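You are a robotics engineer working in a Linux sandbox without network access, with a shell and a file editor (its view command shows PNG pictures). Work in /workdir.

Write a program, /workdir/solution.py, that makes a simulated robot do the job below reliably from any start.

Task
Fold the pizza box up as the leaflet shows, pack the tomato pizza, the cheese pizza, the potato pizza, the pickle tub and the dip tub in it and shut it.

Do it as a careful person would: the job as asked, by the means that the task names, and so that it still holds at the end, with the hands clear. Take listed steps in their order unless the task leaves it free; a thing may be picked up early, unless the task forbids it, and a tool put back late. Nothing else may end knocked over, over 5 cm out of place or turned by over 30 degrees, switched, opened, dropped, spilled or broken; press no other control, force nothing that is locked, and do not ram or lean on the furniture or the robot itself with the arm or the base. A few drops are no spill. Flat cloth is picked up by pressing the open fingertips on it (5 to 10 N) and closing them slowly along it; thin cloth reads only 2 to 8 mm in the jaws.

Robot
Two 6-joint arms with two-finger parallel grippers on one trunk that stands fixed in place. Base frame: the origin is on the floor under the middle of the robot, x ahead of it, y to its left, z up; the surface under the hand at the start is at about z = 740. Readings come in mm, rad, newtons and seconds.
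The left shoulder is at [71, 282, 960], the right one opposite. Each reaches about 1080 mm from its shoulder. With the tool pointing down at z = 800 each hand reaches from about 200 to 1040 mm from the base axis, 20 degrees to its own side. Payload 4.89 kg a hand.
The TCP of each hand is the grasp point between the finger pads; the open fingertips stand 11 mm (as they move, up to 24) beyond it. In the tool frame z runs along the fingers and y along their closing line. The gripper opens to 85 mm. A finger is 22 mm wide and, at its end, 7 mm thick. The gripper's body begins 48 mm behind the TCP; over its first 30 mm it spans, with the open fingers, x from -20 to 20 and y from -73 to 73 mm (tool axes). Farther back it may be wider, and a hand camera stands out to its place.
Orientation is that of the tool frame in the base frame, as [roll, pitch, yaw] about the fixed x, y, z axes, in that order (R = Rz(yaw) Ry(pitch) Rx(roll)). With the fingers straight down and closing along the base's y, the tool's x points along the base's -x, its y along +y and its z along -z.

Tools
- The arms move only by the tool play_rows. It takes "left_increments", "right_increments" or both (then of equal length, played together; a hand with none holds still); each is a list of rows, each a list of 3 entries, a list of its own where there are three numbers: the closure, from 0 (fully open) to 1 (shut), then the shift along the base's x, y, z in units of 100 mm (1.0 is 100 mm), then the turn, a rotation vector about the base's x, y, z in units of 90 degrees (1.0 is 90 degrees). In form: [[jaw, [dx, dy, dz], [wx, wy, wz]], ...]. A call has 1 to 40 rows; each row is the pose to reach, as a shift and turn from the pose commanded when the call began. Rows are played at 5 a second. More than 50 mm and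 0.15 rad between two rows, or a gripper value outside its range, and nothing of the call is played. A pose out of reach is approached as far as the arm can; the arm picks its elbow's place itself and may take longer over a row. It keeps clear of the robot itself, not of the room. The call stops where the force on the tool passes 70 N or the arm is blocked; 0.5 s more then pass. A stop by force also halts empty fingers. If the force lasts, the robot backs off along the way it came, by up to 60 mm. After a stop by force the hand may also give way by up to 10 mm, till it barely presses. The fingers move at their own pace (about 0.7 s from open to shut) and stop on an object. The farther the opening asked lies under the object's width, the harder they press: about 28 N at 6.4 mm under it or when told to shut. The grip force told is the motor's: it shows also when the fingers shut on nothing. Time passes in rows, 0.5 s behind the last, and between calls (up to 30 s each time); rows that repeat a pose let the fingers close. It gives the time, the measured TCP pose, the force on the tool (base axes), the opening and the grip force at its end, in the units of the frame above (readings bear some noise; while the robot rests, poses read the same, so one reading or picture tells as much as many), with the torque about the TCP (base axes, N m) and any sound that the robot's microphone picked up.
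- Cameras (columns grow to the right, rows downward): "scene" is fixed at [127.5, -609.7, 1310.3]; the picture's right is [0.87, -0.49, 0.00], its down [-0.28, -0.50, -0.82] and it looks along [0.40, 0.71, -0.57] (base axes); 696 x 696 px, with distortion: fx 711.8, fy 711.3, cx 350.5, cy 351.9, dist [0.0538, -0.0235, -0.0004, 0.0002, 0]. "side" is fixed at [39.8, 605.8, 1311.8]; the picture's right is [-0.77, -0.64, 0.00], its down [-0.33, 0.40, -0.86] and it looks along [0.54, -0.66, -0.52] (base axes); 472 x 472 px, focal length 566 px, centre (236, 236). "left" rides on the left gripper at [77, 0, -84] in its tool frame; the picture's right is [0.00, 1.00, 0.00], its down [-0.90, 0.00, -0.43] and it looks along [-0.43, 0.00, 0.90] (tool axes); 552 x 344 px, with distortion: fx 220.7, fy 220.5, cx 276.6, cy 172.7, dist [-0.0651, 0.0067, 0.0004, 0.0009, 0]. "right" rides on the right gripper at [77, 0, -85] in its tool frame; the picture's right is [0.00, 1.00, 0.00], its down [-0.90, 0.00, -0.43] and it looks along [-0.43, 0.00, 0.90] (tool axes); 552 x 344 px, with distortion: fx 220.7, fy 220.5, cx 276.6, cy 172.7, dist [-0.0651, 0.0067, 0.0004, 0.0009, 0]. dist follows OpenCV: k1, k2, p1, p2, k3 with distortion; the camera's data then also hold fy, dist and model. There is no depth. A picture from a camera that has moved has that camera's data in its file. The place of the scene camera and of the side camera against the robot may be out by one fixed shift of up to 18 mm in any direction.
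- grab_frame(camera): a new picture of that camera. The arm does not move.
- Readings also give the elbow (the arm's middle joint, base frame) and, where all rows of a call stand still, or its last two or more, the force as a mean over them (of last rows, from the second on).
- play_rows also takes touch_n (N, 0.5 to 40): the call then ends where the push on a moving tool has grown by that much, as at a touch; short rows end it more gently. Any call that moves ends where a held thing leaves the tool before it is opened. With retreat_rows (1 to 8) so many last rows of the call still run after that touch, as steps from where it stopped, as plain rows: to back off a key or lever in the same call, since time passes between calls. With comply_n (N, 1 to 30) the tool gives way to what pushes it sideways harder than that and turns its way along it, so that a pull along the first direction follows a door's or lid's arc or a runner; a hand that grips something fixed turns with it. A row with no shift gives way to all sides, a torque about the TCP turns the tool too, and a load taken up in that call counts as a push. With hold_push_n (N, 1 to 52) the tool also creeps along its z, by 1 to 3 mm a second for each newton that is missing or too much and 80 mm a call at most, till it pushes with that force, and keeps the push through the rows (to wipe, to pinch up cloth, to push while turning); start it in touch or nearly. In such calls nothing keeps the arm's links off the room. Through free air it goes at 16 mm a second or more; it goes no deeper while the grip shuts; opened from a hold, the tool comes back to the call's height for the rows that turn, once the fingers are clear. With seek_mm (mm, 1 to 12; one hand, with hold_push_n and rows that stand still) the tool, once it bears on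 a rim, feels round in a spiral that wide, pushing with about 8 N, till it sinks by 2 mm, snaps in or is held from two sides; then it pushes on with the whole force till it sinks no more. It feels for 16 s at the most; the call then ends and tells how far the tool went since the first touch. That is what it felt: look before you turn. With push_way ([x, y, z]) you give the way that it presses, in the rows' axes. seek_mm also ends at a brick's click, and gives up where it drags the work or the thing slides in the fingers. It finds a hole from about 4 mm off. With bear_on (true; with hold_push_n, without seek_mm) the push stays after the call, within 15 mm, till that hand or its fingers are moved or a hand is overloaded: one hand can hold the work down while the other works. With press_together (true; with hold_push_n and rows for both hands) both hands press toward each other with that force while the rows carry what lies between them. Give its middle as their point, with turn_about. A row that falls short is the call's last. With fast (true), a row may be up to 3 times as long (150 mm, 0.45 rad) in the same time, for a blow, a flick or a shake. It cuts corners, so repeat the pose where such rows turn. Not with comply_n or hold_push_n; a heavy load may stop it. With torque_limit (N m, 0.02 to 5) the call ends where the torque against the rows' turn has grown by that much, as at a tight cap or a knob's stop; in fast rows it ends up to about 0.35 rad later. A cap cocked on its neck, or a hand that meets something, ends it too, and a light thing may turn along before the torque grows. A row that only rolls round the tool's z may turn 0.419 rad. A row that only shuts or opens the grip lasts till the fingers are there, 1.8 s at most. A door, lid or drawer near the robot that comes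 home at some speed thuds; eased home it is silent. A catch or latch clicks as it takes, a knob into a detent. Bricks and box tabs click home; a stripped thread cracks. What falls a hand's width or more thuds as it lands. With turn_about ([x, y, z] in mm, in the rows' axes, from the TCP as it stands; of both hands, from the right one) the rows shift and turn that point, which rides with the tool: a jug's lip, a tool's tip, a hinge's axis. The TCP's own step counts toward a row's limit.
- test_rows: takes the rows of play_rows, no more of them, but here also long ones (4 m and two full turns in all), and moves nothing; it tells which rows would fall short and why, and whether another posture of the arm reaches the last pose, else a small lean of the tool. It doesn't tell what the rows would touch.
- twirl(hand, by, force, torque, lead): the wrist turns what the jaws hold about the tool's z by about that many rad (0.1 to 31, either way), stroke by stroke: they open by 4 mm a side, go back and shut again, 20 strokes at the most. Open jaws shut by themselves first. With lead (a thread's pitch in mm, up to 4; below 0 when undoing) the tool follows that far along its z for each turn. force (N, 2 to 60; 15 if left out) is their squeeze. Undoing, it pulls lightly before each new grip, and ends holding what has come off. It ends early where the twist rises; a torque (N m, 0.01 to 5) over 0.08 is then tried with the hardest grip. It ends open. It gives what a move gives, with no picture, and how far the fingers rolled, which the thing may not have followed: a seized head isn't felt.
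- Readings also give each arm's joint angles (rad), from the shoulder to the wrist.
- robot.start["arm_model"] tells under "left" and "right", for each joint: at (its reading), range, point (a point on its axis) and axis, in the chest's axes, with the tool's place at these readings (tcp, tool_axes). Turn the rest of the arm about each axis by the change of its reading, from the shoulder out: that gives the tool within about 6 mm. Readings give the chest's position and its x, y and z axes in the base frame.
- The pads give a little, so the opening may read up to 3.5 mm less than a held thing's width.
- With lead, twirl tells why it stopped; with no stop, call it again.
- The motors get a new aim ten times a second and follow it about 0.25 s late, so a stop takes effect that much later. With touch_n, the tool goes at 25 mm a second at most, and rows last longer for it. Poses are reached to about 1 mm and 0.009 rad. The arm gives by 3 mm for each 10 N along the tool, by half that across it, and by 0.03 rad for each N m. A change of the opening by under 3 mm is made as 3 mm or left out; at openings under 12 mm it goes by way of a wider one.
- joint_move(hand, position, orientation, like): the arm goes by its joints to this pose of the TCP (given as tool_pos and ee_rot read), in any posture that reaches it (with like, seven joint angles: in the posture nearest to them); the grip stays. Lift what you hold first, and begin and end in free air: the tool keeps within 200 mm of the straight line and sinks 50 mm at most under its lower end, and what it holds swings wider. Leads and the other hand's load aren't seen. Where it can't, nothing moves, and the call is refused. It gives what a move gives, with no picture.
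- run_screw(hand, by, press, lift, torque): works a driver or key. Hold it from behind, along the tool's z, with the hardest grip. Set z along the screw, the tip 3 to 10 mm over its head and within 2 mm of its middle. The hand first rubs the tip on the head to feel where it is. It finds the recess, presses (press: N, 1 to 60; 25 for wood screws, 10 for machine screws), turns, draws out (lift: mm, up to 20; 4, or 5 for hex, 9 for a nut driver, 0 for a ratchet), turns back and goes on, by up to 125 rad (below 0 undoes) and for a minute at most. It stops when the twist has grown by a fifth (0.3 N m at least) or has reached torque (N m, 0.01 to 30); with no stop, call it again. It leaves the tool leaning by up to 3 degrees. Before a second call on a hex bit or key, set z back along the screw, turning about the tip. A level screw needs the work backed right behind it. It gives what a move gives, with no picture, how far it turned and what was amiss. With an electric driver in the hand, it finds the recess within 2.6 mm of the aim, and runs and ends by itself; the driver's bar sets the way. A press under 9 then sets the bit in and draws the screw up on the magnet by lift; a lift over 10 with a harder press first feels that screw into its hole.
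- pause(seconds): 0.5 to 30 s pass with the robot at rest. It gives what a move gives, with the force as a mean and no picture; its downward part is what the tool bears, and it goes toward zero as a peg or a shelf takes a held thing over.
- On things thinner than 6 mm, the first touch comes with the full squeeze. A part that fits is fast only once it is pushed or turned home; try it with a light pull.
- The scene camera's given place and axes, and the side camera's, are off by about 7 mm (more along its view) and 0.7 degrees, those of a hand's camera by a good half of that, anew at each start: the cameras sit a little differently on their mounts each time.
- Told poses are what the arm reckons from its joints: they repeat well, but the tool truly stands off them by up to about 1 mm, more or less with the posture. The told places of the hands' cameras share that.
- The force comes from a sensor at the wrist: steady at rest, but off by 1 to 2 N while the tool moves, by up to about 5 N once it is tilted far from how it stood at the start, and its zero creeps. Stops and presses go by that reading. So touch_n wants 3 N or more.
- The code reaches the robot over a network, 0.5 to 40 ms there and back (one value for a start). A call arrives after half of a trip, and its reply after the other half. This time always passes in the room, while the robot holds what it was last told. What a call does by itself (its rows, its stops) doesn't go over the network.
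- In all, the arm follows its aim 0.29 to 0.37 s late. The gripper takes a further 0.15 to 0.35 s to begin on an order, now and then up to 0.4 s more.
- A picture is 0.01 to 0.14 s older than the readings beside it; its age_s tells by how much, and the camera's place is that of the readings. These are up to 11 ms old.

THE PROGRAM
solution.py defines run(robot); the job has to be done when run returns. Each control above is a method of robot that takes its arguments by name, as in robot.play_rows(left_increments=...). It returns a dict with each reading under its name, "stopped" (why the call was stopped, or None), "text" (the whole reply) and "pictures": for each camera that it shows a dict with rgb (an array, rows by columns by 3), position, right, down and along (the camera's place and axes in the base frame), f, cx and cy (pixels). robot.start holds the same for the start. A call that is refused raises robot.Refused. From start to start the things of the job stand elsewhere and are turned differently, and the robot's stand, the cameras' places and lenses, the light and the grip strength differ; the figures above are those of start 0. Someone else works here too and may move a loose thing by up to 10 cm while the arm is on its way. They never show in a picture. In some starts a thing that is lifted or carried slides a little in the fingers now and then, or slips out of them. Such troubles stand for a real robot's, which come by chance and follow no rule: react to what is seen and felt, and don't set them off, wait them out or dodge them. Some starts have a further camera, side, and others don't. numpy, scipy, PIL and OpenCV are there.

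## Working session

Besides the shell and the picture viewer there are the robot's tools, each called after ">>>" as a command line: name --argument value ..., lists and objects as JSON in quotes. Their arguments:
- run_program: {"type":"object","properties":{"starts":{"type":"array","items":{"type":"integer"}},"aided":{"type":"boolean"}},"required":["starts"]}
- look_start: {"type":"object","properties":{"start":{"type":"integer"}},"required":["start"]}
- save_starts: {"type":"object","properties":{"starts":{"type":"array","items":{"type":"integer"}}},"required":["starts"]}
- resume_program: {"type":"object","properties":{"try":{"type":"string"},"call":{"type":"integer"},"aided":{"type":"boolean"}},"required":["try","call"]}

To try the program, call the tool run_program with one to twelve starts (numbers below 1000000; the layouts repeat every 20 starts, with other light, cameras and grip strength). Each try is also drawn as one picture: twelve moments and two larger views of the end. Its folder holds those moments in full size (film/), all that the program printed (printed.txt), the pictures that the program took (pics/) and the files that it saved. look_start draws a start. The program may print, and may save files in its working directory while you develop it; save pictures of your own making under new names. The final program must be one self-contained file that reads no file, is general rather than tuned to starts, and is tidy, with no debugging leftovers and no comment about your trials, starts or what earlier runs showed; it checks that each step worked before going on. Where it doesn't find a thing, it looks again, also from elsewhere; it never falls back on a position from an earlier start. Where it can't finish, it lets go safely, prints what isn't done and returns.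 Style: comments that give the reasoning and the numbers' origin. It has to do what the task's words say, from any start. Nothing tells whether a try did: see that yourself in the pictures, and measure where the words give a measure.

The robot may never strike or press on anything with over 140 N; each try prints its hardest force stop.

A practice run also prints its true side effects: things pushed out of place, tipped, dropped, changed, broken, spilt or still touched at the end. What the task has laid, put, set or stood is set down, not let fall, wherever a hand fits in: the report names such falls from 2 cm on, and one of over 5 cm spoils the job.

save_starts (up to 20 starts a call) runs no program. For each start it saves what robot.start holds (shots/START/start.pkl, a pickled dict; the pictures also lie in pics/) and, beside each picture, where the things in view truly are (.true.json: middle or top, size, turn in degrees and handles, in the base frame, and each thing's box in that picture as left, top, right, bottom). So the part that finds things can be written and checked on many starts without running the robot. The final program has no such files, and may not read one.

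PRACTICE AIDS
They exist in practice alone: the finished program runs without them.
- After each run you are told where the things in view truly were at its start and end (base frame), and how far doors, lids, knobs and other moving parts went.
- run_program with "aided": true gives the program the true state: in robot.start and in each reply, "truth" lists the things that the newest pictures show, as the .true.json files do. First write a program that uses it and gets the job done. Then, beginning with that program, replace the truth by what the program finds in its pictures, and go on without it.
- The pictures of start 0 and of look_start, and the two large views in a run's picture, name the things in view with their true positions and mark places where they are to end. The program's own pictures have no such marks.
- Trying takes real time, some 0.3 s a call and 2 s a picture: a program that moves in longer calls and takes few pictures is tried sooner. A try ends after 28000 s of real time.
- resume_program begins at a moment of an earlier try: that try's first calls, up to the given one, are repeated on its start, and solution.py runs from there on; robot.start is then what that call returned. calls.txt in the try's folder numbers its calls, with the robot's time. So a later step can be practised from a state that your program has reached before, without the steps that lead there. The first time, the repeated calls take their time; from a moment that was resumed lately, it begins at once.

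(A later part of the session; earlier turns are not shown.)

>>> run_program --starts '[0]' --aided true

```text
start 0: the program ran to its end; ended at 9 s after 8 calls; force stops 0; side effects: none; picture: runs/002_start0/film.png
truly, at the start (base frame, mm): pizza box middle [463.0, 76.0, 741.0], turned 148.0 degrees; tomato pizza middle [693.0, 111.0, 750.0], turned 94.0 degrees; pizza box inside top [462.0, 75.0, 743.0], turned 148.0 degrees; cheese pizza middle [654.0, 22.0, 750.0], turned 177.0 degrees; potato pizza middle [672.0, -62.0, 750.0], turned 176.0 degrees; pickle tub middle [717.0, 243.0, 750.0], turned 5.0 degrees; dip tub middle [600.0, -226.0, 750.0], turned 106.0 degrees; pizza box inner wall middle [553.0, 222.0, 741.0], turned to 0.0 degrees (shut 90.0, open 0.0); pizza box wall top middle [538.0, 199.0, 741.0], turned to -0.0 degrees (shut 90.0, open 0.0); pizza box right front ear middle [430.0, 235.0, 741.0], turned to -0.0 degrees (shut 90.0, open 0.0); pizza box front wall middle [524.0, 175.0, 741.0], turned to -0.0 degrees (shut 90.0, open 0.0); small croquette middle [470.0, -365.0, 759.0], turned -90.0 degrees; pizza box left lid wing middle [428.0, -173.0, 741.0], turned to 0.0 degrees (shut 90.0, open 0.0); sauce tub middle [582.0, -470.0, 755.0], turned -90.0 degrees; chicken bite middle [392.0, -360.0, 758.0], turned -90.0 degrees; pizza box left back ear middle [497.0, -80.0, 741.0], turned to 0.0 degrees (shut 90.0, open 0.0)
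truly, at the end (base frame, mm): pizza box middle [463.0, 76.0, 741.0], turned 148.0 degrees; tomato pizza middle [693.0, 111.0, 750.0], turned 94.0 degrees; pizza box inside top [462.0, 75.0, 743.0], turned 148.0 degrees; cheese pizza middle [654.0, 22.0, 750.0], turned 177.0 degrees; potato pizza middle [672.0, -62.0, 750.0], turned 176.0 degrees; pickle tub middle [717.0, 243.0, 750.0], turned 5.0 degrees; dip tub middle [600.0, -226.0, 750.0], turned 106.0 degrees; pizza box right side middle [368.0, 135.0, 741.0], turned to 0.0 degrees (shut 90.0, open 0.0); pizza box right back ear middle [308.0, 36.0, 741.0], turned to 0.0 degrees (shut 90.0, open 0.0); pizza box back wall middle [402.0, -23.0, 741.0], turned to -0.0 degrees (shut 90.0, open 0.0); pizza box front wall middle [524.0, 175.0, 741.0], turned to -0.0 degrees (shut 90.0, open 0.0); pizza box right front ear middle [430.0, 235.0, 741.0], turned to -0.0 degrees (shut 90.0, open 0.0); pizza box left side middle [557.0, 18.0, 741.0], turned to 0.0 degrees (shut 90.0, open 0.0); pizza box wall top middle [538.0, 199.0, 741.0], turned to -0.0 degrees (shut 90.0, open 0.0); pizza box left back ear middle [497.0, -80.0, 741.0], turned to 0.0 degrees (shut 90.0, open 0.0); pizza box lid middle [344.0, -117.0, 741.0], turned to -0.0 degrees (shut 90.0, open 0.0)
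truly, parts that move: pizza box inner wall turns from 90 (shut) to 0 (open) degrees: 0 at the start, 0 to 0 on the way, 0 at the end; pizza box wall top turns from 90 (shut) to 0 (open) degrees: -0 at the start, -0 to -0 on the way, -0 at the end; pizza box right front ear turns from 90 (shut) to 0 (open) degrees: -0 at the start, -0 to -0 on the way, -0 at the end; pizza box front wall turns from 90 (shut) to 0 (open) degrees: -0 at the start, -0 to -0 on the way, -0 at the end; pizza box left lid wing turns from 90 (shut) to 0 (open) degrees: 0 at the start, 0 to 0 on the way, 0 at the end; pizza box left back ear turns from 90 (shut) to 0 (open) degrees: 0 at the start, 0 to 0 on the way, 0 at the end; pizza box left front ear turns from 90 (shut) to 0 (open) degrees: -0 at the start, -0 to -0 on the way, -0 at the end; pizza box left side turns from 90 (shut) to 0 (open) degrees: 0 at the start, 0 to 0 on the way, 0 at the end
.0], "size": [58.0, 58.0, 20.0], "yaw": 94.0, "tilt": 0, "foot_top_z": [740.0, 760.0]}, {"name": "pizza box inside", "top": [462.0, 75.0, 743.0], "size": [146.0, 146.0], "yaw": 148.0}, {"name": "cheese pizza", "centre": [654.0, 22.0, 750.0], "size": [58.0, 58.0, 20.0], "yaw": 177.0, "tilt": 0, "foot_top_z": [740.0, 760.0]}, {"name": "potato pizza", "centre": [672.0, -62.0, 750.0], "size": [58.0, 58.0, 20.0], "yaw": 176.0, "tilt": 0, "foot_top_z": [740.0, 760.0]}, {"name": "pickle tub", "centre": [717.0, 243.0, 750.0], "size": [44.0, 44.0, 21.0], "yaw": 5.0, "tilt": 0, "foot_top_z": [740.0, 761.0]}, {"name": "dip tub", "centre": [600.0, -226.0, 750.0], "size": [44.0, 44.0, 21.0], "yaw": 106.0, "tilt": 0, "foot_top_z": [740.0, 761.0]}, {"name": "pizza box right side", "centre": [368.0, 135.0, 741.0], "moves": "turns", "axis": [0.52, 0.85, 0.0],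 "pivot": [389.0, 122.0, 741.0], "now": 0.0, "shut_open": [90.0, 0.0]}, {"name": "pizza box right back ear", "centre": [308.0, 36.0, 741.0], "handles": [[300.0, 16.0, 741.0]], "moves": "turns", "axis": [-0.85, 0.52, 0.0], "pivot": [321.0, 60.0, 741.0], "now": 0.0, "shut_open": [90.0, 0.0]}, {"name": "pizza box back wall", "centre": [402.0, -23.0, 741.0], "moves": "turns", "axis": [-0.85, 0.52, 0.0], "pivot": [415.0, -2.0, 741.0], "now": -0.0, "shut_open": [90.0, 0.0]}, {"name": "pizza box front wall", "centre": [524.0, 175.0, 741.0], "moves": "turns", "axis": [0.85, -0.52, 0.0], "pivot": [511.0, 154.0, 741.0], "now": -0.0, "shut_open": [90.0, 0.0]}, {"name": "pizza box right front ear", "centre": [430.0, 235.0, 741.0], "handles": [[445.0, 252.0, 741.0]], "moves": "turns", "axis": [0.85, -0.52, 0.0], "pivot": [414.0, 210.0, 741.0], "now": -0.0, "shut_open": [90.0, 0.0]}, {"name": "pizza box left side", "centre": [557.0, 18.0, 741.0], "moves": "turns", "axis": [-0.52, -0.85, 0.0], "pivot": [536.0, 31.0, 741.0], "now": 0.0, "shut_open": [90.0, 0.0]}, {"name": "pizza box wall top", "centre": [538.0, 199.0, 741.0], "moves": "turns", "axis": [0.85, -0.52, 0.0], "pivot": [536.0, 196.0, 741.0], "now": -0.0, "shut_open": [90.0, 0.0]}, {"name": "pizza box left back ear", "centre": [497.0, -80.0, 741.0], "handles": [[477.0, -93.0, 741.0]], "moves": "turns", "axis": [-0.85, 0.52, 0.0], "pivot": [512.0, -57.0, 741.0], "now": 0.0, "shut_open": [90.0, 0.0]}, {"name": "pizza box lid", "centre": [344.0, -117.0, 741.0], "moves": "turns", "axis": [-0.85, 0.52, 0.0], "pivot": [389.0, -43.0, 741.0], "now": -0.0, "shut_open": [90.0, 0.0]}]
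```

```bash
cd /workdir; ls runs/002_start0 runs/002_start0/*/; cat runs/002_start0/calls.txt; cut -c1-400 runs/002_start0/printed.txt | sed -n 2,48p
```

```text
runs/002_start0:
calls.txt
film
film.png
pics
printed.txt
solution.py

runs/002_start0/film/:
00_0s.png
01_0s.png
02_0s.png
03_5s.png
04_5s.png
05_5s.png
06_5s.png
07_5s.png
08_5s.png
09_9s.png
10_9s.png
11_9s.png

runs/002_start0/pics/:
000_left.json
000_left.png
000_right.json
000_right.png
000_scene.json
000_scene.png
000_side.json
000_side.png
003_right.json
003_right.png
007_right.json
007_right.png
009_right.json
009_right.png
1 1.4 s play_rows
2 3.7 s play_rows
3 3.7 s grab_frame
4 5.2 s play_rows
5 7.3 s play_rows
6 7.3 s grab_frame
7 8.6 s play_rows
8 8.6 s grab_frame
t: 3.7
left_tool_pos: [499.7, 450.1, 1080.0]
left_ee_rot: [-3.141, -0.002, 3.142]
left_ft_force: [-0.2, 0.3, -0.2]
left_torque: [-0.01, -0.05, 0.0]
left_width: 85.2
left_grip_force: 0.0
left_joint angles: [-0.377, -0.161, 0.0, 1.878, 1.717, 1.571, -0.377]
left_elbow: [0.2, 389.0, 1380.0]
right_tool_pos: [699.4, 20.5, 960.2]
right_ee_rot: [3.141, 0.522, 3.14]
right_ft_force: [1.7, 1.7, 2.0]
right_torque: [-0.16, 0.31, -0.09]
right_width: 85.2
right_grip_force: 0.2
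right_joint angles: [0.506, 0.585, 0.0, 1.491, 2.539, 1.815, 0.449]
right_elbow: [262.0, -300.1, 1313.9]
right joints allow a turn about the tool's z of: [2.618, -3.491]
chest position: [-0.1, 0.2, 960.2]
chest axes: [[1.0, 0.0001, -0.0001], [-0.0001, 1.0, -0.0001], [0.0001, 0.0001, 1.0]] ['stopped', 'text', 't', 'left_tool_pos', 'left_ee_rot', 'left_ft_force', 'left_torque', 'left_width', 'left_grip_force', 'left_joint angles', 'left_elbow', 'right_tool_pos', 'right_ee_rot', 'right_ft_force', 'right_torque', 'right_width', 'right_grip_force', 'right_joint angles', 'right_elbow', "right joints allo
taken ['stopped', 'text', 'taken', 'truth', 'pictures'] 3.3727500438690186
taken
taken
[{"name": "pizza box", "centre": [463.0, 76.0, 741.0], "size": [173.0, 183.0, 3.0], "yaw": 148.0, "tilt": 0, "foot_top_z": [740.0, 743.0]}, {"name": "tomato pizza", "centre": [693.0, 111.0, 750.0], "size": [58.0, 58.0, 20.0], "yaw": 94.0, "tilt": 0, "foot_top_z": [740.0, 760.0]}, {"name": "pizza box inside", "top": [462.0, 75.0, 743.0], "size": [146.0, 146.0], "yaw": 148.0}, {"name": "cheese pizza
```

```bash
cd /workdir; python3 -c "
from PIL import Image
W=Image.new('RGB',(1500,1500))
W.paste(Image.open('runs/002_start0/pics/003_right.png').rotate(180).crop((100,0,450,220)).resize((1050,660),Image.LANCZOS),(0,0))
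W.paste(Image.open('shots/16/pics/000_scene.png').crop((0,80,400,420)).resize((1000,850),Image.LANCZOS),(0,660))
W.paste(Image.open('runs/002_start0/pics/007_right.png'),(960,660))
W.paste(Image.open('runs/002_start0/pics/009_right.png'),(960,1010))
W.save('/tmp/a.png')
"
```

```text
(no output)
```

View /tmp/a.png

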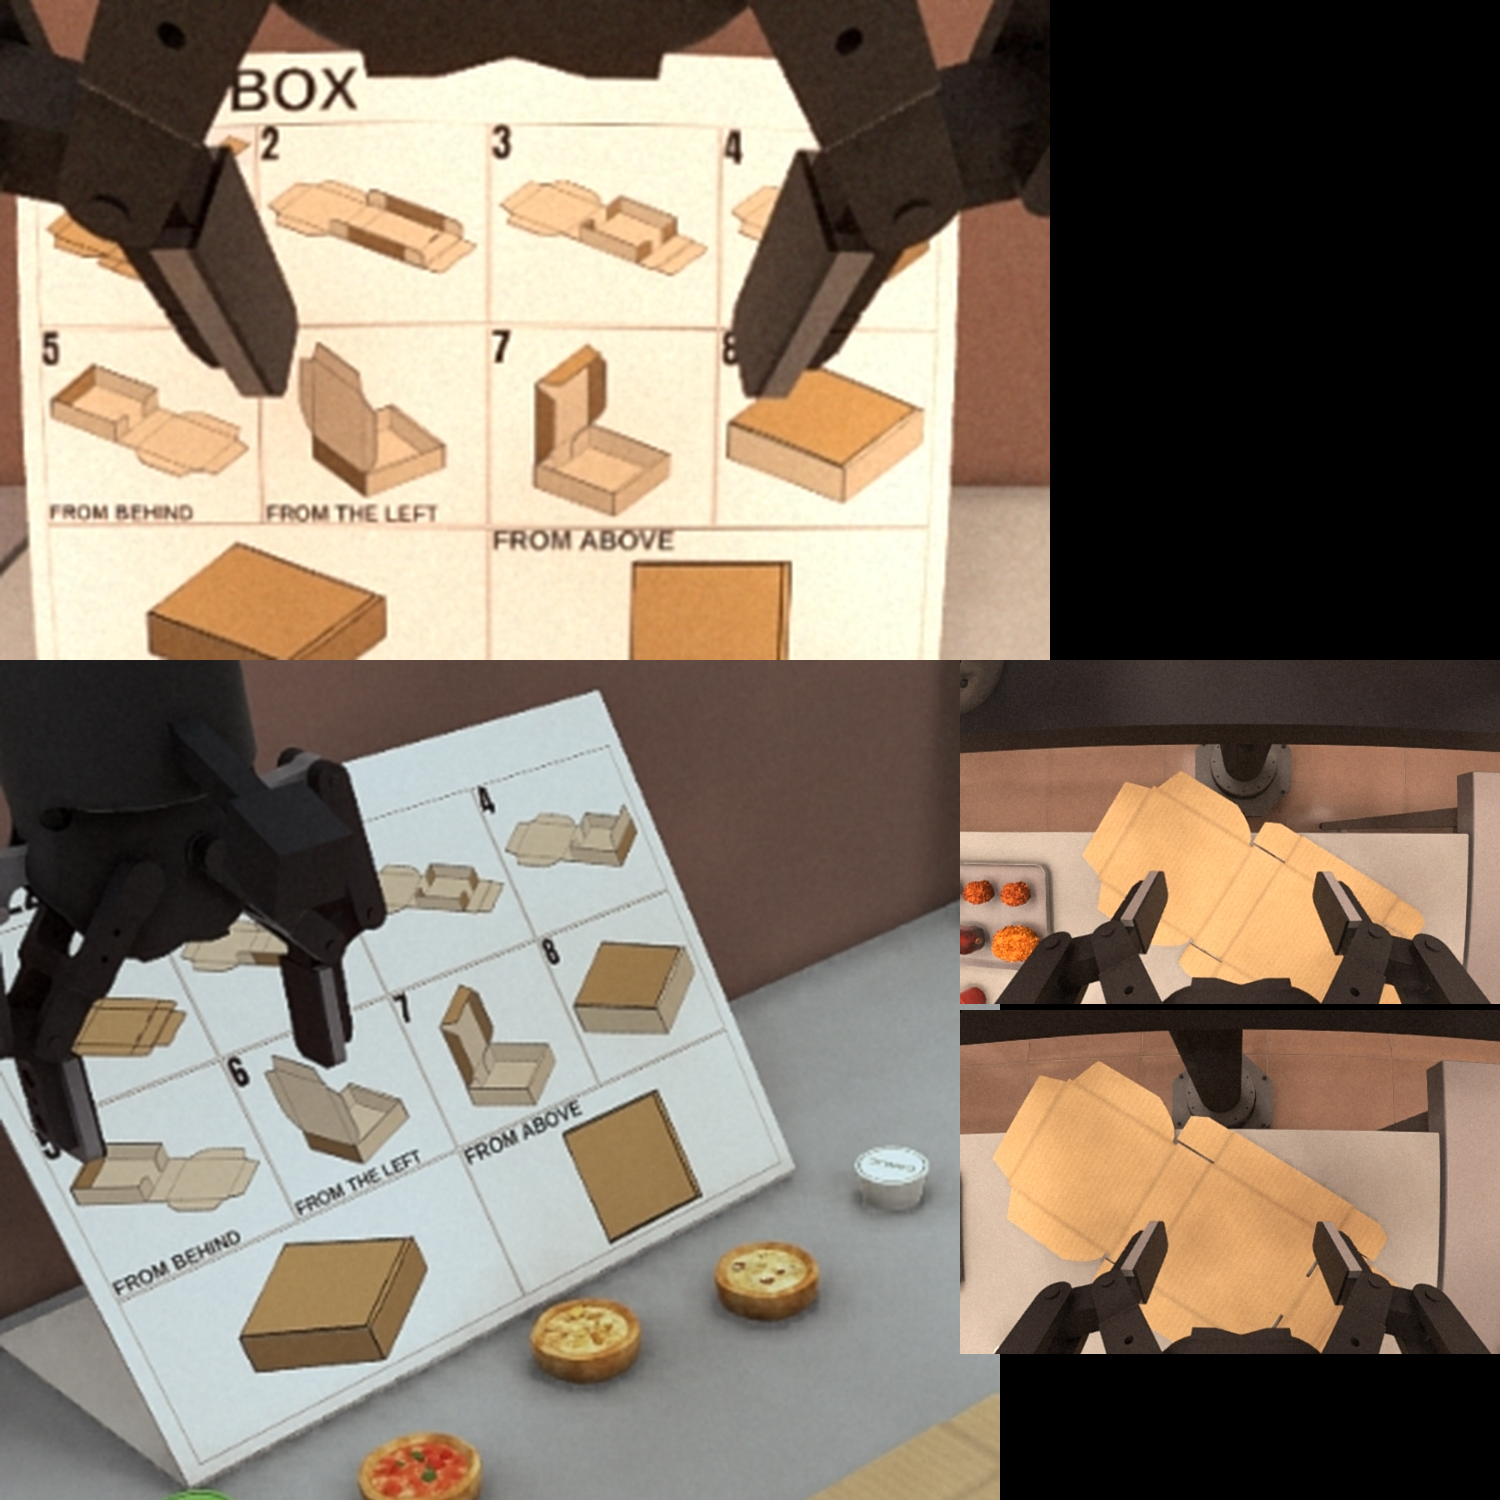

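```bash
cd /workdir
cat > dev/lib0.py <<'E'
import numpy as np, cv2, json, time
from scipy.spatial.transform import Rotation as Rot
np.set_printoptions(precision=1,suppress=True,linewidth=200)
DOWN=np.diag([-1.,1.,-1.])
X,Y,Z=np.eye(3)
H=('left','right')
def rot(axis,deg): 
    a=np.array(axis,float); return Rot.from_rotvec(a/np.linalg.norm(a)*np.radians(deg)).as_matrix()
class Bot:
    def __init__(s,robot):
        s.r=robot; s.last=robot.start; s.p={}; s.R={}; s.j={}
        for h in H:
            s.sync(h); w=robot.start[h+'_width']; s.j[h]=0. if w>84 else 1. if w<2 else 1-w/85
    def sync(s,h):
        s.p[h]=np.array(s.last[h+'_tool_pos'],float); s.R[h]=Rot.from_euler('xyz',s.last[h+'_ee_rot']).as_matrix()
    def path(s,step=45,ang=.14,**kw):
        P={h:kw.pop(h) for h in H if h in kw}
        n=max(len(v) for v in P.values()); rows={h:[] for h in P}; cur={h:(s.p[h],s.R[h],s.j[h]) for h in P}
        for i in range(n):
            nx={}
            for h,v in P.items():
                w=v[min(i,len(v)-1)]; w=tuple(w)+(None,)*(3-len(w))
                nx[h]=tuple(c if a is None else a for a,c in zip(w,cur[h]))
            d={h:(np.array(nx[h][0])-cur[h][0],Rot.from_matrix(nx[h][1]@cur[h][1].T).as_rotvec()) for h in P}
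            m=max(1,int(np.ceil(max(max(np.linalg.norm(a)/step,np.linalg.norm(b)/ang) for a,b in d.values()))))
            for k in range(1,m+1):
                for h in P: rows[h].append((cur[h][0]+d[h][0]*k/m,Rot.from_rotvec(d[h][1]*k/m).as_matrix()@cur[h][1],nx[h][2]))
            cur=nx
        N=len(next(iter(rows.values())))
        for a in range(0,N,40):
            arg={h+'_increments':[[float(j),list((p-s.p[h])/100),list(Rot.from_matrix(R@s.R[h].T).as_rotvec()/(np.pi/2))] for p,R,j in rows[h][a:a+40]] for h in P}
            s.last=s.r.play_rows(**arg,**kw)
            for h in P: s.p[h],s.R[h],s.j[h]=rows[h][a:a+40][-1]
            if s.last['stopped']:
                print('STOP',s.last['stopped'])
                for h in P: s.sync(h)
                break
        for h in P:
            e=np.array(s.last[h+'_tool_pos'])-s.p[h]
            if np.linalg.norm(e)>8: print('SHORT',h,e)
        ex=[l for l in s.last['text'].split('\n') if not l.startswith(('t:','left_','right_','chest','left joints','right joints'))]
        if ex: print('TXT',ex)
        return s.last
    def go(s,h,p=None,R=None,j=None,**kw): return s.path(**{h:[(p,R,j)]},**kw)
    def F(s,h): return np.array(s.last[h+'_ft_force'])
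    def pos(s,h): return np.array(s.last[h+'_tool_pos'])
def truth(robot,cams=('scene',)):
    T={}
    for c in cams:
        for t in robot.grab_frame(camera=c)['truth']: T[t['name'].replace('pizza box ','')]=t
    return T
def angles(T): return ' '.join(f"{n}={t['now']:.0f}" for n,t in T.items() if 'now' in t and abs(t['now'])>0.5)+'  box '+str(T.get('pizza box',{}).get('centre'))+str(T.get('pizza box',{}).get('yaw'))
E
cat dev/lib0.py > solution.py; cat >> solution.py <<'E'
def run(robot):
    b=Bot(robot)
    T={t['name']:t for t in robot.start['truth']}
    c=np.array(T['pizza box']['centre']); c[2]=740; B=rot(Z,T['pizza box']['yaw'])
    W=lambda *p: c+B@np.array(p,float)
    D=B@rot(Z,180)@DOWN
    # tip lengths
    for j in (0,.5,1):
        b.go('right',W(0,10,45),D,j); b.go('right')
        b.go('right',W(0,10,5),step=2,touch_n=4); print('touch',j,b.pos('right'),b.F('right'),b.last['right_width'])
        p=b.pos('right')
        for dz in (-2,1,3):
            b.go('right',p+Z*dz); print(dz,b.pos('right'),b.F('right'))
        b.go('right',W(0,10,45))
    b.go('right',W(160,30,80))
    RL=B@rot(X,30)@B.T@D
    b.go('left',W(0,-50,40)-RL[:,2]*24,RL,1)
    b.go('left',W(0,-50,0)-RL[:,2]*24,step=2,touch_n=12); print('hold',B.T@(b.pos('left')-c),b.F('left'))
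    b.go('left',b.pos('left')-Z*2); print('hold',B.T@(b.pos('left')-c),b.F('left'))
    b.go('right',W(156,30,40)); b.go('right',W(156,30,24.7),step=5); print(B.T@(b.pos('right')-c),b.F('right'))
    b.go('right',W(140,30,24.7),step=1,touch_n=4); print('edge',B.T@(b.pos('right')-c),B.T@b.F('right'))
    p=B.T@(b.pos('right')-c)
    for dx,dz in((-1,3),(-2,8),(-4,14),(-8,20),(-16,25),(-30,30)):
        b.go('right',W(p[0]+dx,30,24.7+dz),step=3); print(B.T@(b.pos('right')-c),B.T@b.F('right'),B.T@b.F('left'),angles(truth(robot,['side'])))
E
```

```text
(no output)
```

>>> run_program --starts '[4]' --aided true

```text
start 4: the program ran to its end; ended at 54 s after 40 calls; force stops 0; side effects: pz box is still touched; picture: runs/003_start4/film.png
truly, at the start (base frame, mm): pizza box middle [573.0, 74.0, 741.0], turned -179.0 degrees; tomato pizza middle [774.0, 33.0, 750.0], turned 125.0 degrees; pizza box inside top [573.0, 72.0, 743.0], turned -179.0 degrees; cheese pizza middle [790.0, -258.0, 750.0], turned 56.0 degrees; potato pizza middle [772.0, 156.0, 750.0], turned 110.0 degrees; pickle tub middle [729.0, 255.0, 750.0], turned -178.0 degrees; dip tub middle [765.0, -143.0, 750.0], turned 103.0 degrees; pizza box inner wall middle [569.0, 245.0, 741.0], turned to 0.0 degrees (shut 90.0, open 0.0); pizza box left lid wing middle [679.0, -154.0, 741.0], turned to 0.0 degrees (shut 90.0, open 0.0); pizza box wall top middle [569.0, 218.0, 741.0], turned to -0.0 degrees (shut 90.0, open 0.0); pizza box lid middle [578.0, -154.0, 741.0], turned to 0.0 degrees (shut 90.0, open 0.0); pizza box lid flap middle [581.0, -260.0, 741.0], turned to 0.0 degrees (shut 90.0, open 0.0); pizza box front wall middle [570.0, 190.0, 741.0], turned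 to -0.0 degrees (shut 90.0, open 0.0); pizza box left front ear middle [681.0, 194.0, 741.0], turned to -0.0 degrees (shut 90.0, open 0.0); pizza box left back ear middle [687.0, -39.0, 741.0], turned to 0.0 degrees (shut 90.0, open 0.0); pizza box back wall middle [576.0, -43.0, 741.0], turned to -0.0 degrees (shut 90.0, open 0.0)
truly, at the end (base frame, mm): pizza box middle [576.0, 74.0, 741.0], turned -178.0 degrees; tomato pizza middle [774.0, 33.0, 750.0], turned 125.0 degrees; pizza box inside top [576.0, 72.0, 743.0], turned -178.0 degrees; cheese pizza middle [790.0, -258.0, 750.0], turned 56.0 degrees; potato pizza middle [772.0, 156.0, 750.0], turned 110.0 degrees; pickle tub middle [729.0, 255.0, 750.0], turned -178.0 degrees; dip tub middle [765.0, -143.0, 750.0], turned 103.0 degrees; pizza box front wall middle [571.0, 190.0, 742.0], turned to 0.0 degrees (shut 90.0, open 0.0); pizza box right side middle [464.0, 70.0, 741.0], turned to 0.0 degrees (shut 90.0, open 0.0); pizza box wall top middle [570.0, 218.0, 742.0], turned to -0.0 degrees (shut 90.0, open 0.0); pizza box right back ear middle [469.0, -46.0, 742.0], turned to 0.0 degrees (shut 90.0, open 0.0); pizza box inner wall middle [569.0, 245.0, 742.0], turned to -0.0 degrees (shut 90.0, open 0.0); pizza box right front ear middle [460.0, 187.0, 742.0], turned to 0.0 degrees (shut 90.0, open 0.0); pizza box left front ear middle [682.0, 195.0, 742.0], turned to 0.0 degrees (shut 90.0, open 0.0); pizza box left side middle [687.0, 78.0, 742.0], turned to 0.0 degrees (shut 90.0, open 0.0); pizza box back wall middle [580.0, -42.0, 741.0], turned to 0.0 degrees (shut 90.0, open 0.0)
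truly, parts that move: pizza box inner wall turns from 90 (shut) to 0 (open) degrees: 0 at the start, 0 to 0 on the way, -0 at the end; pizza box left lid wing turns from 90 (shut) to 0 (open) degrees: 0 at the start, 0 to 0 on the way, 0 at the end; pizza box wall top turns from 90 (shut) to 0 (open) degrees: -0 at the start, -0 to -0 on the way, -0 at the end; pizza box lid turns from 90 (shut) to 0 (open) degrees: 0 at the start, 0 to 0 on the way, -0 at the end; pizza box lid flap turns from 90 (shut) to 0 (open) degrees: 0 at the start, 0 to 0 on the way, 0 at the end; pizza box front wall turns from 90 (shut) to 0 (open) degrees: -0 at the start, -0 to -0 on the way, 0 at the end; pizza box left front ear turns from 90 (shut) to 0 (open) degrees: -0 at the start, -0 to -0 on the way, 0 at the end; pizza box left back ear turns from 90 (shut) to 0 (open) degrees: 0 at the start, 0 to 0 on the way, 0 at the end
 force on the tool changed by as much as was asked; the commanded pose now lies on the row's line, as far along as the tool got
TXT ["stopped in row 19 (right hand): the force on the tool changed by as much as was asked; the commanded pose now lies on the row's line, as far along as the tool got"]
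touch 0 [573.4  64.  753.7] [-0.4 -0.6  1.5] 85.1
-2 [573.4  64.1 753.6] [-1.2 -1.3  4.7]
1 [573.3  64.  754.4] [-0.2 -0.1  0.1]
3 [573.3  64.  756.6] [-0.4 -0.4 -0.2]
STOP stopped in row 13 (right hand): the force on the tool changed by as much as was asked; the commanded pose now lies on the row's line, as far along as the tool got
TXT ["stopped in row 13 (right hand): the force on the tool changed by as much as was asked; the commanded pose now lies on the row's line, as far along as the tool got"]
touch 0.5 [573.4  64.1 765.3] [ 0.1 -0.4  1.1] 42.5
-2 [573.4  64.1 765.2] [-1.1 -1.2  4.7]
1 [573.2  64.1 765.9] [ 0.  -0.5  0.4]
3 [573.1  64.4 768.1] [-0.2 -0.4  0. ]
STOP stopped in row 11 (right hand): the force on the tool changed by as much as was asked; the commanded pose now lies on the row's line, as far along as the tool got
TXT ["stopped in row 11 (right hand): the force on the tool changed by as much as was asked; the commanded pose now lies on the row's line, as far along as the tool got"]
touch 1 [573.1  64.1 766.9] [ 0.1 -0.3  0.8] 0.0
-2 [573.1  64.1 766.8] [-1.2 -1.1  4.5]
1 [573.   64.  767.6] [-0.1 -0.2  0.2]
3 [572.9  64.  769.7] [-0.3 -0.4  0.1]
hold [ -0.4 -62.3  25.4] [-3.1 -0.4 11.4]
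hold [ -0.5 -62.3  25.9] [-1.4 -1.   7.1]
[156.2  29.9  24.2] [-0.2 -0.2  0.3]
STOP stopped in row 16 (right hand): the force on the tool changed by as much as was asked; the commanded pose now lies on the row's line, as far along as the tool got
TXT ["stopped in row 16 (right hand): the force on the tool changed by as much as was asked; the commanded pose now lies on the row's line, as far along as the tool got"]
edge [144.1  30.6  25.1] [0.9 0.5 0.5]
[143.5  29.6  27.1] [ 0.8  0.4 -0.2] [-0.5  0.5  2.2]   box [576.0, 74.0, 741.0]-178.0
[142.2  29.7  32. ] [ 0.2  0.1 -0.3] [-0.5  0.4  2.4]   box [576.0, 74.0, 741.0]-178.0
[140.   29.8  38.1] [ 0.4  0.1 -0.6] [-0.4  0.6  2. ]   box [576.0, 74.0, 741.0]-178.0
[136.1  30.2  43.9] [ 0.4  0.3 -0.1] [-0.3  0.7  2.3]   box [576.0, 74.0, 741.0]-178.0
[127.9  29.8  48.9] [0.7 0.1 0. ] [-0.3  0.5  2.4]   box [576.0, 74.0, 741.0]-178.0
[113.9  29.7  54.2] [ 0.7 -0.  -0.1] [-0.3  0.4  2.2]   box [576.0, 74.0, 741.0]-178.0
```

```bash
cd /workdir
sed -i "s/                print('STOP',s.last\['stopped'\])/                print('STOP',s.last['stopped'][:70])/; s/'right joints'))\]/'right joints','stopped in'))]/" dev/lib0.py
cat dev/lib0.py > solution.py; cat >> solution.py <<'E'
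def run(robot):
    b=Bot(robot)
    T={t['name']:t for t in robot.start['truth']}
    c=np.array(T['pizza box']['centre']); c[2]=740; B=rot(Z,T['pizza box']['yaw'])
    W=lambda *p: c+B@np.array(p,float)
    D=B@rot(Z,180)@DOWN
    RL=B@rot(X,30)@B.T@D
    b.path(right=[(W(160,30,80),D,1)],left=[(W(0,-50,40)-RL[:,2]*24,RL,1)])
    b.go('left',W(0,-50,-3)-RL[:,2]*24,step=8); b.go('left'); print('hold',B.T@(b.pos('left')-c),b.F('left'))
    b.go('right',W(156,30,40)); b.go('right',W(156,30,24.9),step=5); print(B.T@(b.pos('right')-c),b.F('right'))
    b.go('right',W(140,30,24.9),step=1,touch_n=4); print('edge',B.T@(b.pos('right')-c),B.T@b.F('right'))
    p=B.T@(b.pos('right')-c)
    def rep(): 
        T=truth(robot,['side']); print(B.T@(b.pos('right')-c),B.T@b.F('right'),B.T@b.F('left'),angles(T))
    for dx,dz in((-1,0),(-1.5,3),(-2.5,8),(-4,14),(-8,20),(-16,25),(-30,30),(-40,30),(-48,30),(-10,30),(-60,30),(-70,30),(-10,30)):
        b.go('right',W(p[0]+dx,30,24.9+dz),step=4); rep()
    robot.pause(seconds=20); rep()
E
```

```text
(no output)
```

>>> run_program --starts '[4]' --aided true

```text
start 4: the program ran to its end; ended at 54 s after 34 calls; force stops 0; side effects: pz box is still touched; picture: runs/004_start4/film.png
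truly, at the start (base frame, mm): pizza box middle [573.0, 74.0, 741.0], turned -179.0 degrees; tomato pizza middle [774.0, 33.0, 750.0], turned 125.0 degrees; pizza box inside top [573.0, 72.0, 743.0], turned -179.0 degrees; cheese pizza middle [790.0, -258.0, 750.0], turned 56.0 degrees; potato pizza middle [772.0, 156.0, 750.0], turned 110.0 degrees; pickle tub middle [729.0, 255.0, 750.0], turned -178.0 degrees; dip tub middle [765.0, -143.0, 750.0], turned 103.0 degrees; pizza box inner wall middle [569.0, 245.0, 741.0], turned to 0.0 degrees (shut 90.0, open 0.0); pizza box left lid wing middle [679.0, -154.0, 741.0], turned to 0.0 degrees (shut 90.0, open 0.0); pizza box wall top middle [569.0, 218.0, 741.0], turned to -0.0 degrees (shut 90.0, open 0.0); pizza box lid middle [578.0, -154.0, 741.0], turned to 0.0 degrees (shut 90.0, open 0.0); pizza box lid flap middle [581.0, -260.0, 741.0], turned to 0.0 degrees (shut 90.0, open 0.0); pizza box front wall middle [570.0, 190.0, 741.0], turned to -0.0 degrees (shut 90.0, open 0.0); pizza box left front ear middle [681.0, 194.0, 741.0], turned to -0.0 degrees (shut 90.0, open 0.0); pizza box left back ear middle [687.0, -39.0, 741.0], turned to 0.0 degrees (shut 90.0, open 0.0); pizza box back wall middle [576.0, -43.0, 741.0], turned to -0.0 degrees (shut 90.0, open 0.0)
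truly, at the end (base frame, mm): pizza box middle [574.0, 74.0, 741.0], turned -178.0 degrees; tomato pizza middle [774.0, 33.0, 750.0], turned 125.0 degrees; pizza box inside top [574.0, 72.0, 743.0], turned -178.0 degrees; cheese pizza middle [790.0, -258.0, 750.0], turned 56.0 degrees; potato pizza middle [772.0, 156.0, 750.0], turned 110.0 degrees; pickle tub middle [729.0, 255.0, 750.0], turned -178.0 degrees; dip tub middle [765.0, -143.0, 750.0], turned 103.0 degrees; pizza box front wall middle [571.0, 190.0, 741.0], turned to 0.0 degrees (shut 90.0, open 0.0); pizza box right side middle [463.0, 70.0, 742.0], turned to 0.0 degrees (shut 90.0, open 0.0); pizza box wall top middle [570.0, 218.0, 742.0], turned to -0.0 degrees (shut 90.0, open 0.0); pizza box right back ear middle [467.0, -45.0, 742.0], turned to 0.0 degrees (shut 90.0, open 0.0); pizza box inner wall middle [569.0, 245.0, 742.0], turned to -0.0 degrees (shut 90.0, open 0.0); pizza box left front ear middle [682.0, 194.0, 742.0], turned to 0.0 degrees (shut 90.0, open 0.0); pizza box right front ear middle [460.0, 188.0, 742.0], turned to 0.0 degrees (shut 90.0, open 0.0); pizza box left side middle [685.0, 77.0, 742.0], turned to 0.0 degrees (shut 90.0, open 0.0); pizza box back wall middle [578.0, -43.0, 741.0], turned to 0.0 degrees (shut 90.0, open 0.0)
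truly, parts that move: pizza box inner wall turns from 90 (shut) to 0 (open) degrees: 0 at the start, 0 to 0 on the way, -0 at the end; pizza box left lid wing turns from 90 (shut) to 0 (open) degrees: 0 at the start, 0 to 0 on the way, 0 at the end; pizza box wall top turns from 90 (shut) to 0 (open) degrees: -0 at the start, -0 to -0 on the way, -0 at the end; pizza box lid turns from 90 (shut) to 0 (open) degrees: 0 at the start, 0 to 0 on the way, 0 at the end; pizza box lid flap turns from 90 (shut) to 0 (open) degrees: 0 at the start, 0 to 0 on the way, 0 at the end; pizza box front wall turns from 90 (shut) to 0 (open) degrees: -0 at the start, -0 to -0 on the way, 0 at the end; pizza box left front ear turns from 90 (shut) to 0 (open) degrees: -0 at the start, -0 to -0 on the way, 0 at the end; pizza box left back ear turns from 90 (shut) to 0 (open) degrees: 0 at the start, 0 to 0 on the way, 0 at the end
hold [ -0.2 -62.6  25.1] [-5.   0.1 19.6]
[156.8  30.   25.3] [-0.2 -0.3  0.3]
STOP stopped in row 14 (right hand): the force on the tool changed by as mu
edge [145.8  30.   24.9] [0.8 0.4 0. ]
[145.   29.8  25.1] [2.8 0.9 0.3] [-0.3 -0.1  4.3]   box [574.0, 74.0, 741.0]-178.0
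[144.2  30.5  28.1] [ 0.5  0.2 -0.3] [-0.6  0.   4.5]   box [574.0, 74.0, 741.0]-178.0
[144.   30.3  33. ] [ 0.3  0.4 -0.2] [-0.3  0.1  4.4]   box [574.0, 74.0, 741.0]-178.0
[141.7  29.5  39.1] [ 0.3  0.3 -0.3] [-0.5  0.   4.4]   box [574.0, 74.0, 741.0]-178.0
[137.9  30.2  45.1] [ 0.5  0.4 -0.3] [-0.3  0.   4.3]   box [574.0, 74.0, 741.0]-178.0
[130.   29.7  50.1] [ 0.7  0.3 -0.3] [-0.5  0.3  4.5]   box [574.0, 74.0, 741.0]-178.0
[115.9  30.1  54.4] [ 0.5  0.6 -0.4] [-0.4  0.2  4.4]   box [574.0, 74.0, 741.0]-178.0
[105.9  30.2  54.5] [ 0.3  0.1 -0.1] [-0.3  0.3  4.2]   box [574.0, 74.0, 741.0]-178.0
[97.7 30.4 55. ] [0.8 0.1 0.1] [-0.1  0.3  4.2]   box [574.0, 74.0, 741.0]-178.0
[135.6  30.2  54.9] [-0.2  0.2 -0.5] [-0.2  0.1  4.4]   box [574.0, 74.0, 741.0]-178.0
[86.2 30.4 55.2] [ 0.4  0.2 -0.2] [0.2 0.2 4.6]   box [574.0, 74.0, 741.0]-178.0
[75.6 30.  55.3] [0.4 0.3 0. ] [-0.3  0.2  4.5]   box [574.0, 74.0, 741.0]-178.0
[135.5  29.8  55.3] [-0.  -0.1  0. ] [-0.2  0.1  4.3]   box [574.0, 74.0, 741.0]-178.0
[135.5  29.8  55.3] [-0.  -0.1  0. ] [-0.2  0.1  4.3]   box [574.0, 74.0, 741.0]-178.0
```

```bash
cd /workdir; cat dev/lib0.py > solution.py; cat >> solution.py <<'E'
def run(robot):
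    b=Bot(robot)
    T={t['name']:t for t in robot.start['truth']}
    c=np.array(T['pizza box']['centre']); c[2]=740; B=rot(Z,T['pizza box']['yaw'])
    W=lambda *p: c+B@np.array(p,float)
    D=B@rot(Z,180)@DOWN
    RL=B@rot(X,30)@B.T@D
    b.path(right=[(W(160,30,80),D,1)],left=[(W(0,-50,40)-RL[:,2]*24,RL,1)])
    b.go('left',W(0,-50,7)-RL[:,2]*24,step=10); print('pre',B.T@(b.pos('left')-c),b.F('left'))
    b.path(left=[(None,)]*8,hold_push_n=25,bear_on=True,push_way=[0,0,-1]); print('hold',B.T@(b.pos('left')-c),b.F('left'))
    b.go('right',W(156,30,40)); b.go('right',W(156,30,24.4),step=5); print(B.T@(b.pos('right')-c),b.F('right'),b.F('left'))
    b.go('right',W(140,30,24.4),step=1,touch_n=4); print('edge',B.T@(b.pos('right')-c),B.T@b.F('right'),b.F('left'))
    p=B.T@(b.pos('right')-c)
    def rep(): 
        T=truth(robot,['side']); print(B.T@(b.pos('right')-c),B.T@b.F('right'),B.T@b.F('left'),angles(T))
    for dx,dz in((-2,0),(-2.5,3),(-3.5,8),(-5,14),(-9,20),(-16,25),(-30,30),(-40,30),(-48,30),(-10,30),(-60,30),(-70,30),(-10,30)):
        b.go('right',W(p[0]+dx,30,24.4+dz),step=4); rep()
    robot.pause(seconds=20); rep()
E
```

```text
(no output)
```

>>> run_program --starts '[4]' --aided true

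```text
start 4: the program ran to its end; ended at 56 s after 34 calls; force stops 0; side effects: pz box is still touched; picture: runs/005_start4/film.png
truly, at the start (base frame, mm): pizza box middle [573.0, 74.0, 741.0], turned -179.0 degrees; tomato pizza middle [774.0, 33.0, 750.0], turned 125.0 degrees; pizza box inside top [573.0, 72.0, 743.0], turned -179.0 degrees; cheese pizza middle [790.0, -258.0, 750.0], turned 56.0 degrees; potato pizza middle [772.0, 156.0, 750.0], turned 110.0 degrees; pickle tub middle [729.0, 255.0, 750.0], turned -178.0 degrees; dip tub middle [765.0, -143.0, 750.0], turned 103.0 degrees; pizza box inner wall middle [569.0, 245.0, 741.0], turned to 0.0 degrees (shut 90.0, open 0.0); pizza box left lid wing middle [679.0, -154.0, 741.0], turned to 0.0 degrees (shut 90.0, open 0.0); pizza box wall top middle [569.0, 218.0, 741.0], turned to -0.0 degrees (shut 90.0, open 0.0); pizza box lid middle [578.0, -154.0, 741.0], turned to 0.0 degrees (shut 90.0, open 0.0); pizza box lid flap middle [581.0, -260.0, 741.0], turned to 0.0 degrees (shut 90.0, open 0.0); pizza box front wall middle [570.0, 190.0, 741.0], turned to -0.0 degrees (shut 90.0, open 0.0); pizza box left front ear middle [681.0, 194.0, 741.0], turned to -0.0 degrees (shut 90.0, open 0.0); pizza box left back ear middle [687.0, -39.0, 741.0], turned to 0.0 degrees (shut 90.0, open 0.0); pizza box back wall middle [576.0, -43.0, 741.0], turned to -0.0 degrees (shut 90.0, open 0.0)
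truly, at the end (base frame, mm): pizza box middle [574.0, 74.0, 741.0], turned -179.0 degrees; tomato pizza middle [774.0, 33.0, 750.0], turned 125.0 degrees; pizza box inside top [574.0, 72.0, 743.0], turned -179.0 degrees; cheese pizza middle [790.0, -258.0, 750.0], turned 56.0 degrees; potato pizza middle [772.0, 156.0, 750.0], turned 110.0 degrees; pickle tub middle [729.0, 255.0, 750.0], turned -178.0 degrees; dip tub middle [765.0, -143.0, 750.0], turned 103.0 degrees; pizza box front wall middle [571.0, 190.0, 741.0], turned to 0.0 degrees (shut 90.0, open 0.0); pizza box right side middle [463.0, 71.0, 742.0], turned to 1.2 degrees (shut 90.0, open 0.0); pizza box wall top middle [570.0, 218.0, 742.0], turned to -0.0 degrees (shut 90.0, open 0.0); pizza box right back ear middle [466.0, -45.0, 742.0], turned to 0.0 degrees (shut 90.0, open 0.0); pizza box inner wall middle [570.0, 245.0, 742.0], turned to -0.0 degrees (shut 90.0, open 0.0); pizza box left front ear middle [682.0, 194.0, 742.0], turned to 0.0 degrees (shut 90.0, open 0.0); pizza box right front ear middle [460.0, 188.0, 742.0], turned to 0.0 degrees (shut 90.0, open 0.0); pizza box left side middle [685.0, 76.0, 741.0], turned to 0.0 degrees (shut 90.0, open 0.0); pizza box back wall middle [577.0, -43.0, 741.0], turned to 0.0 degrees (shut 90.0, open 0.0)
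truly, parts that move: pizza box inner wall turns from 90 (shut) to 0 (open) degrees: 0 at the start, 0 to 0 on the way, -0 at the end; pizza box left lid wing turns from 90 (shut) to 0 (open) degrees: 0 at the start, 0 to 0 on the way, 0 at the end; pizza box wall top turns from 90 (shut) to 0 (open) degrees: -0 at the start, -0 to -0 on the way, -0 at the end; pizza box lid turns from 90 (shut) to 0 (open) degrees: 0 at the start, 0 to 0 on the way, 0 at the end; pizza box lid flap turns from 90 (shut) to 0 (open) degrees: 0 at the start, 0 to 0 on the way, 0 at the end; pizza box front wall turns from 90 (shut) to 0 (open) degrees: -0 at the start, -0 to -0 on the way, 0 at the end; pizza box left front ear turns from 90 (shut) to 0 (open) degrees: -0 at the start, -0 to -0 on the way, 0 at the end; pizza box left back ear turns from 90 (shut) to 0 (open) degrees: 0 at the start, 0 to 0 on the way, 0 at the end
pre [ -0.2 -62.   28.1] [-0.3 -0.7  1.4]
hold [ -0.2 -62.3  24.8] [-6.   0.1 24.4]
[156.9  30.   24.7] [-0.4 -0.4  0.6] [-5.5  0.3 24.2]
STOP stopped in row 14 (right hand): the force on the tool changed by as mu
edge [146.3  30.2  24.6] [0.8 0.2 0.3] [-4.7  0.2 24.4]
[145.5  30.1  24.9] [5.2 1.6 0.8] [ 4.3  0.1 23.9]   box [573.0, 74.0, 741.0]-179.0
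[145.1  29.9  26.2] [ 5.6  2.  -0.9] [ 3.1  0.  23.8] right side=1  box [574.0, 74.0, 741.0]-179.0
[142.4  29.8  32.7] [ 0.4  0.2 -0.3] [ 3.2  0.1 23.6] right side=1  box [574.0, 74.0, 741.0]-178.0
[141.1  29.7  38. ] [ 0.4  0.3 -0.4] [ 3.2  0.2 23.8] right side=1  box [574.0, 74.0, 741.0]-178.0
[136.9  29.9  44.4] [ 0.4  0.2 -0.3] [ 3.2 -0.1 24.1] right side=1  box [574.0, 74.0, 741.0]-178.0
[130.1  29.8  49.1] [0.3 0.4 0.1] [ 2.9  0.1 23.8] right side=1  box [574.0, 74.0, 741.0]-178.0
[115.9  29.9  54.1] [0.3 0.4 0.2] [ 2.9  0.4 23.9] right side=1  box [574.0, 74.0, 741.0]-178.0
[105.6  30.1  54.2] [ 0.9  0.2 -0.2] [ 2.7  0.5 23.7] right side=1  box [574.0, 74.0, 741.0]-178.0
[98.3 29.8 53.9] [0.3 0.1 0.3] [ 3.  -0.1 23.6] right side=1  box [574.0, 74.0, 741.0]-178.0
[136.   30.2  54.6] [0.  0.3 0.1] [ 3.   0.3 24. ] right side=1  box [574.0, 74.0, 741.0]-178.0
[86.1 29.8 54.6] [0.3 0.3 0. ] [ 2.7  0.1 23.9] right side=1  box [574.0, 74.0, 741.0]-178.0
[76.1 29.5 54.7] [0.7 0.2 0.3] [ 2.6  0.3 23.7] right side=1  box [574.0, 74.0, 741.0]-178.0
[135.8  29.9  54.6] [-0.2  0.2 -0.2] [ 2.5  0.1 23.8] right side=1  box [574.0, 74.0, 741.0]-178.0
[135.8  29.9  54.6] [-0.2  0.2 -0.2] [ 2.5  0.1 23.8] right side=1  box [574.0, 74.0, 741.0]-179.0
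```

```bash
cd /workdir
cat dev/lib0.py > solution.py; cat >> solution.py <<'E'
def run(robot):
    b=Bot(robot)
    T={t['name']:t for t in robot.start['truth']}
    c=np.array(T['pizza box']['centre']); c[2]=740; B=rot(Z,T['pizza box']['yaw'])
    W=lambda *p: c+B@np.array(p,float)
    D=B@rot(Z,180)@DOWN
    RL=B@rot(X,30)@B.T@D
    b.path(right=[(W(160,10,80),D,1)],left=[(W(0,-40,40)-RL[:,2]*24,RL,1)])
    b.go('left',W(0,-40,7)-RL[:,2]*24,step=10)
    b.path(left=[(None,)]*8,hold_push_n=35,bear_on=True,push_way=[0,0,-1]); print('hold',B.T@(b.pos('left')-c),b.F('left'))
    b.go('right',W(156,10,40)); b.go('right',W(156,10,23.6),step=5); print(B.T@(b.pos('right')-c),b.F('right'),b.F('left'))
    b.go('right',W(140,10,23.6),step=1,touch_n=4); print('edge',B.T@(b.pos('right')-c),B.T@b.F('right'),b.F('left'))
    p=B.T@(b.pos('right')-c)
    def rep(): 
        T=truth(robot,['side']); print(B.T@(b.pos('right')-c),B.T@b.F('right'),B.T@b.F('left'),angles(T))
    for dx,dz in((-5,0),(-5.5,3),(-6,6),(-7,9),(-8,14),(-11,20),(-16,25),(-30,30),(-40,30),(-48,30),(-10,30),(-60,30),(-70,30),(-10,30)):
        b.go('right',W(p[0]+dx,10,23.6+dz),step=4); rep()
    robot.pause(seconds=20); rep()
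E
```

```text
(no output)
```

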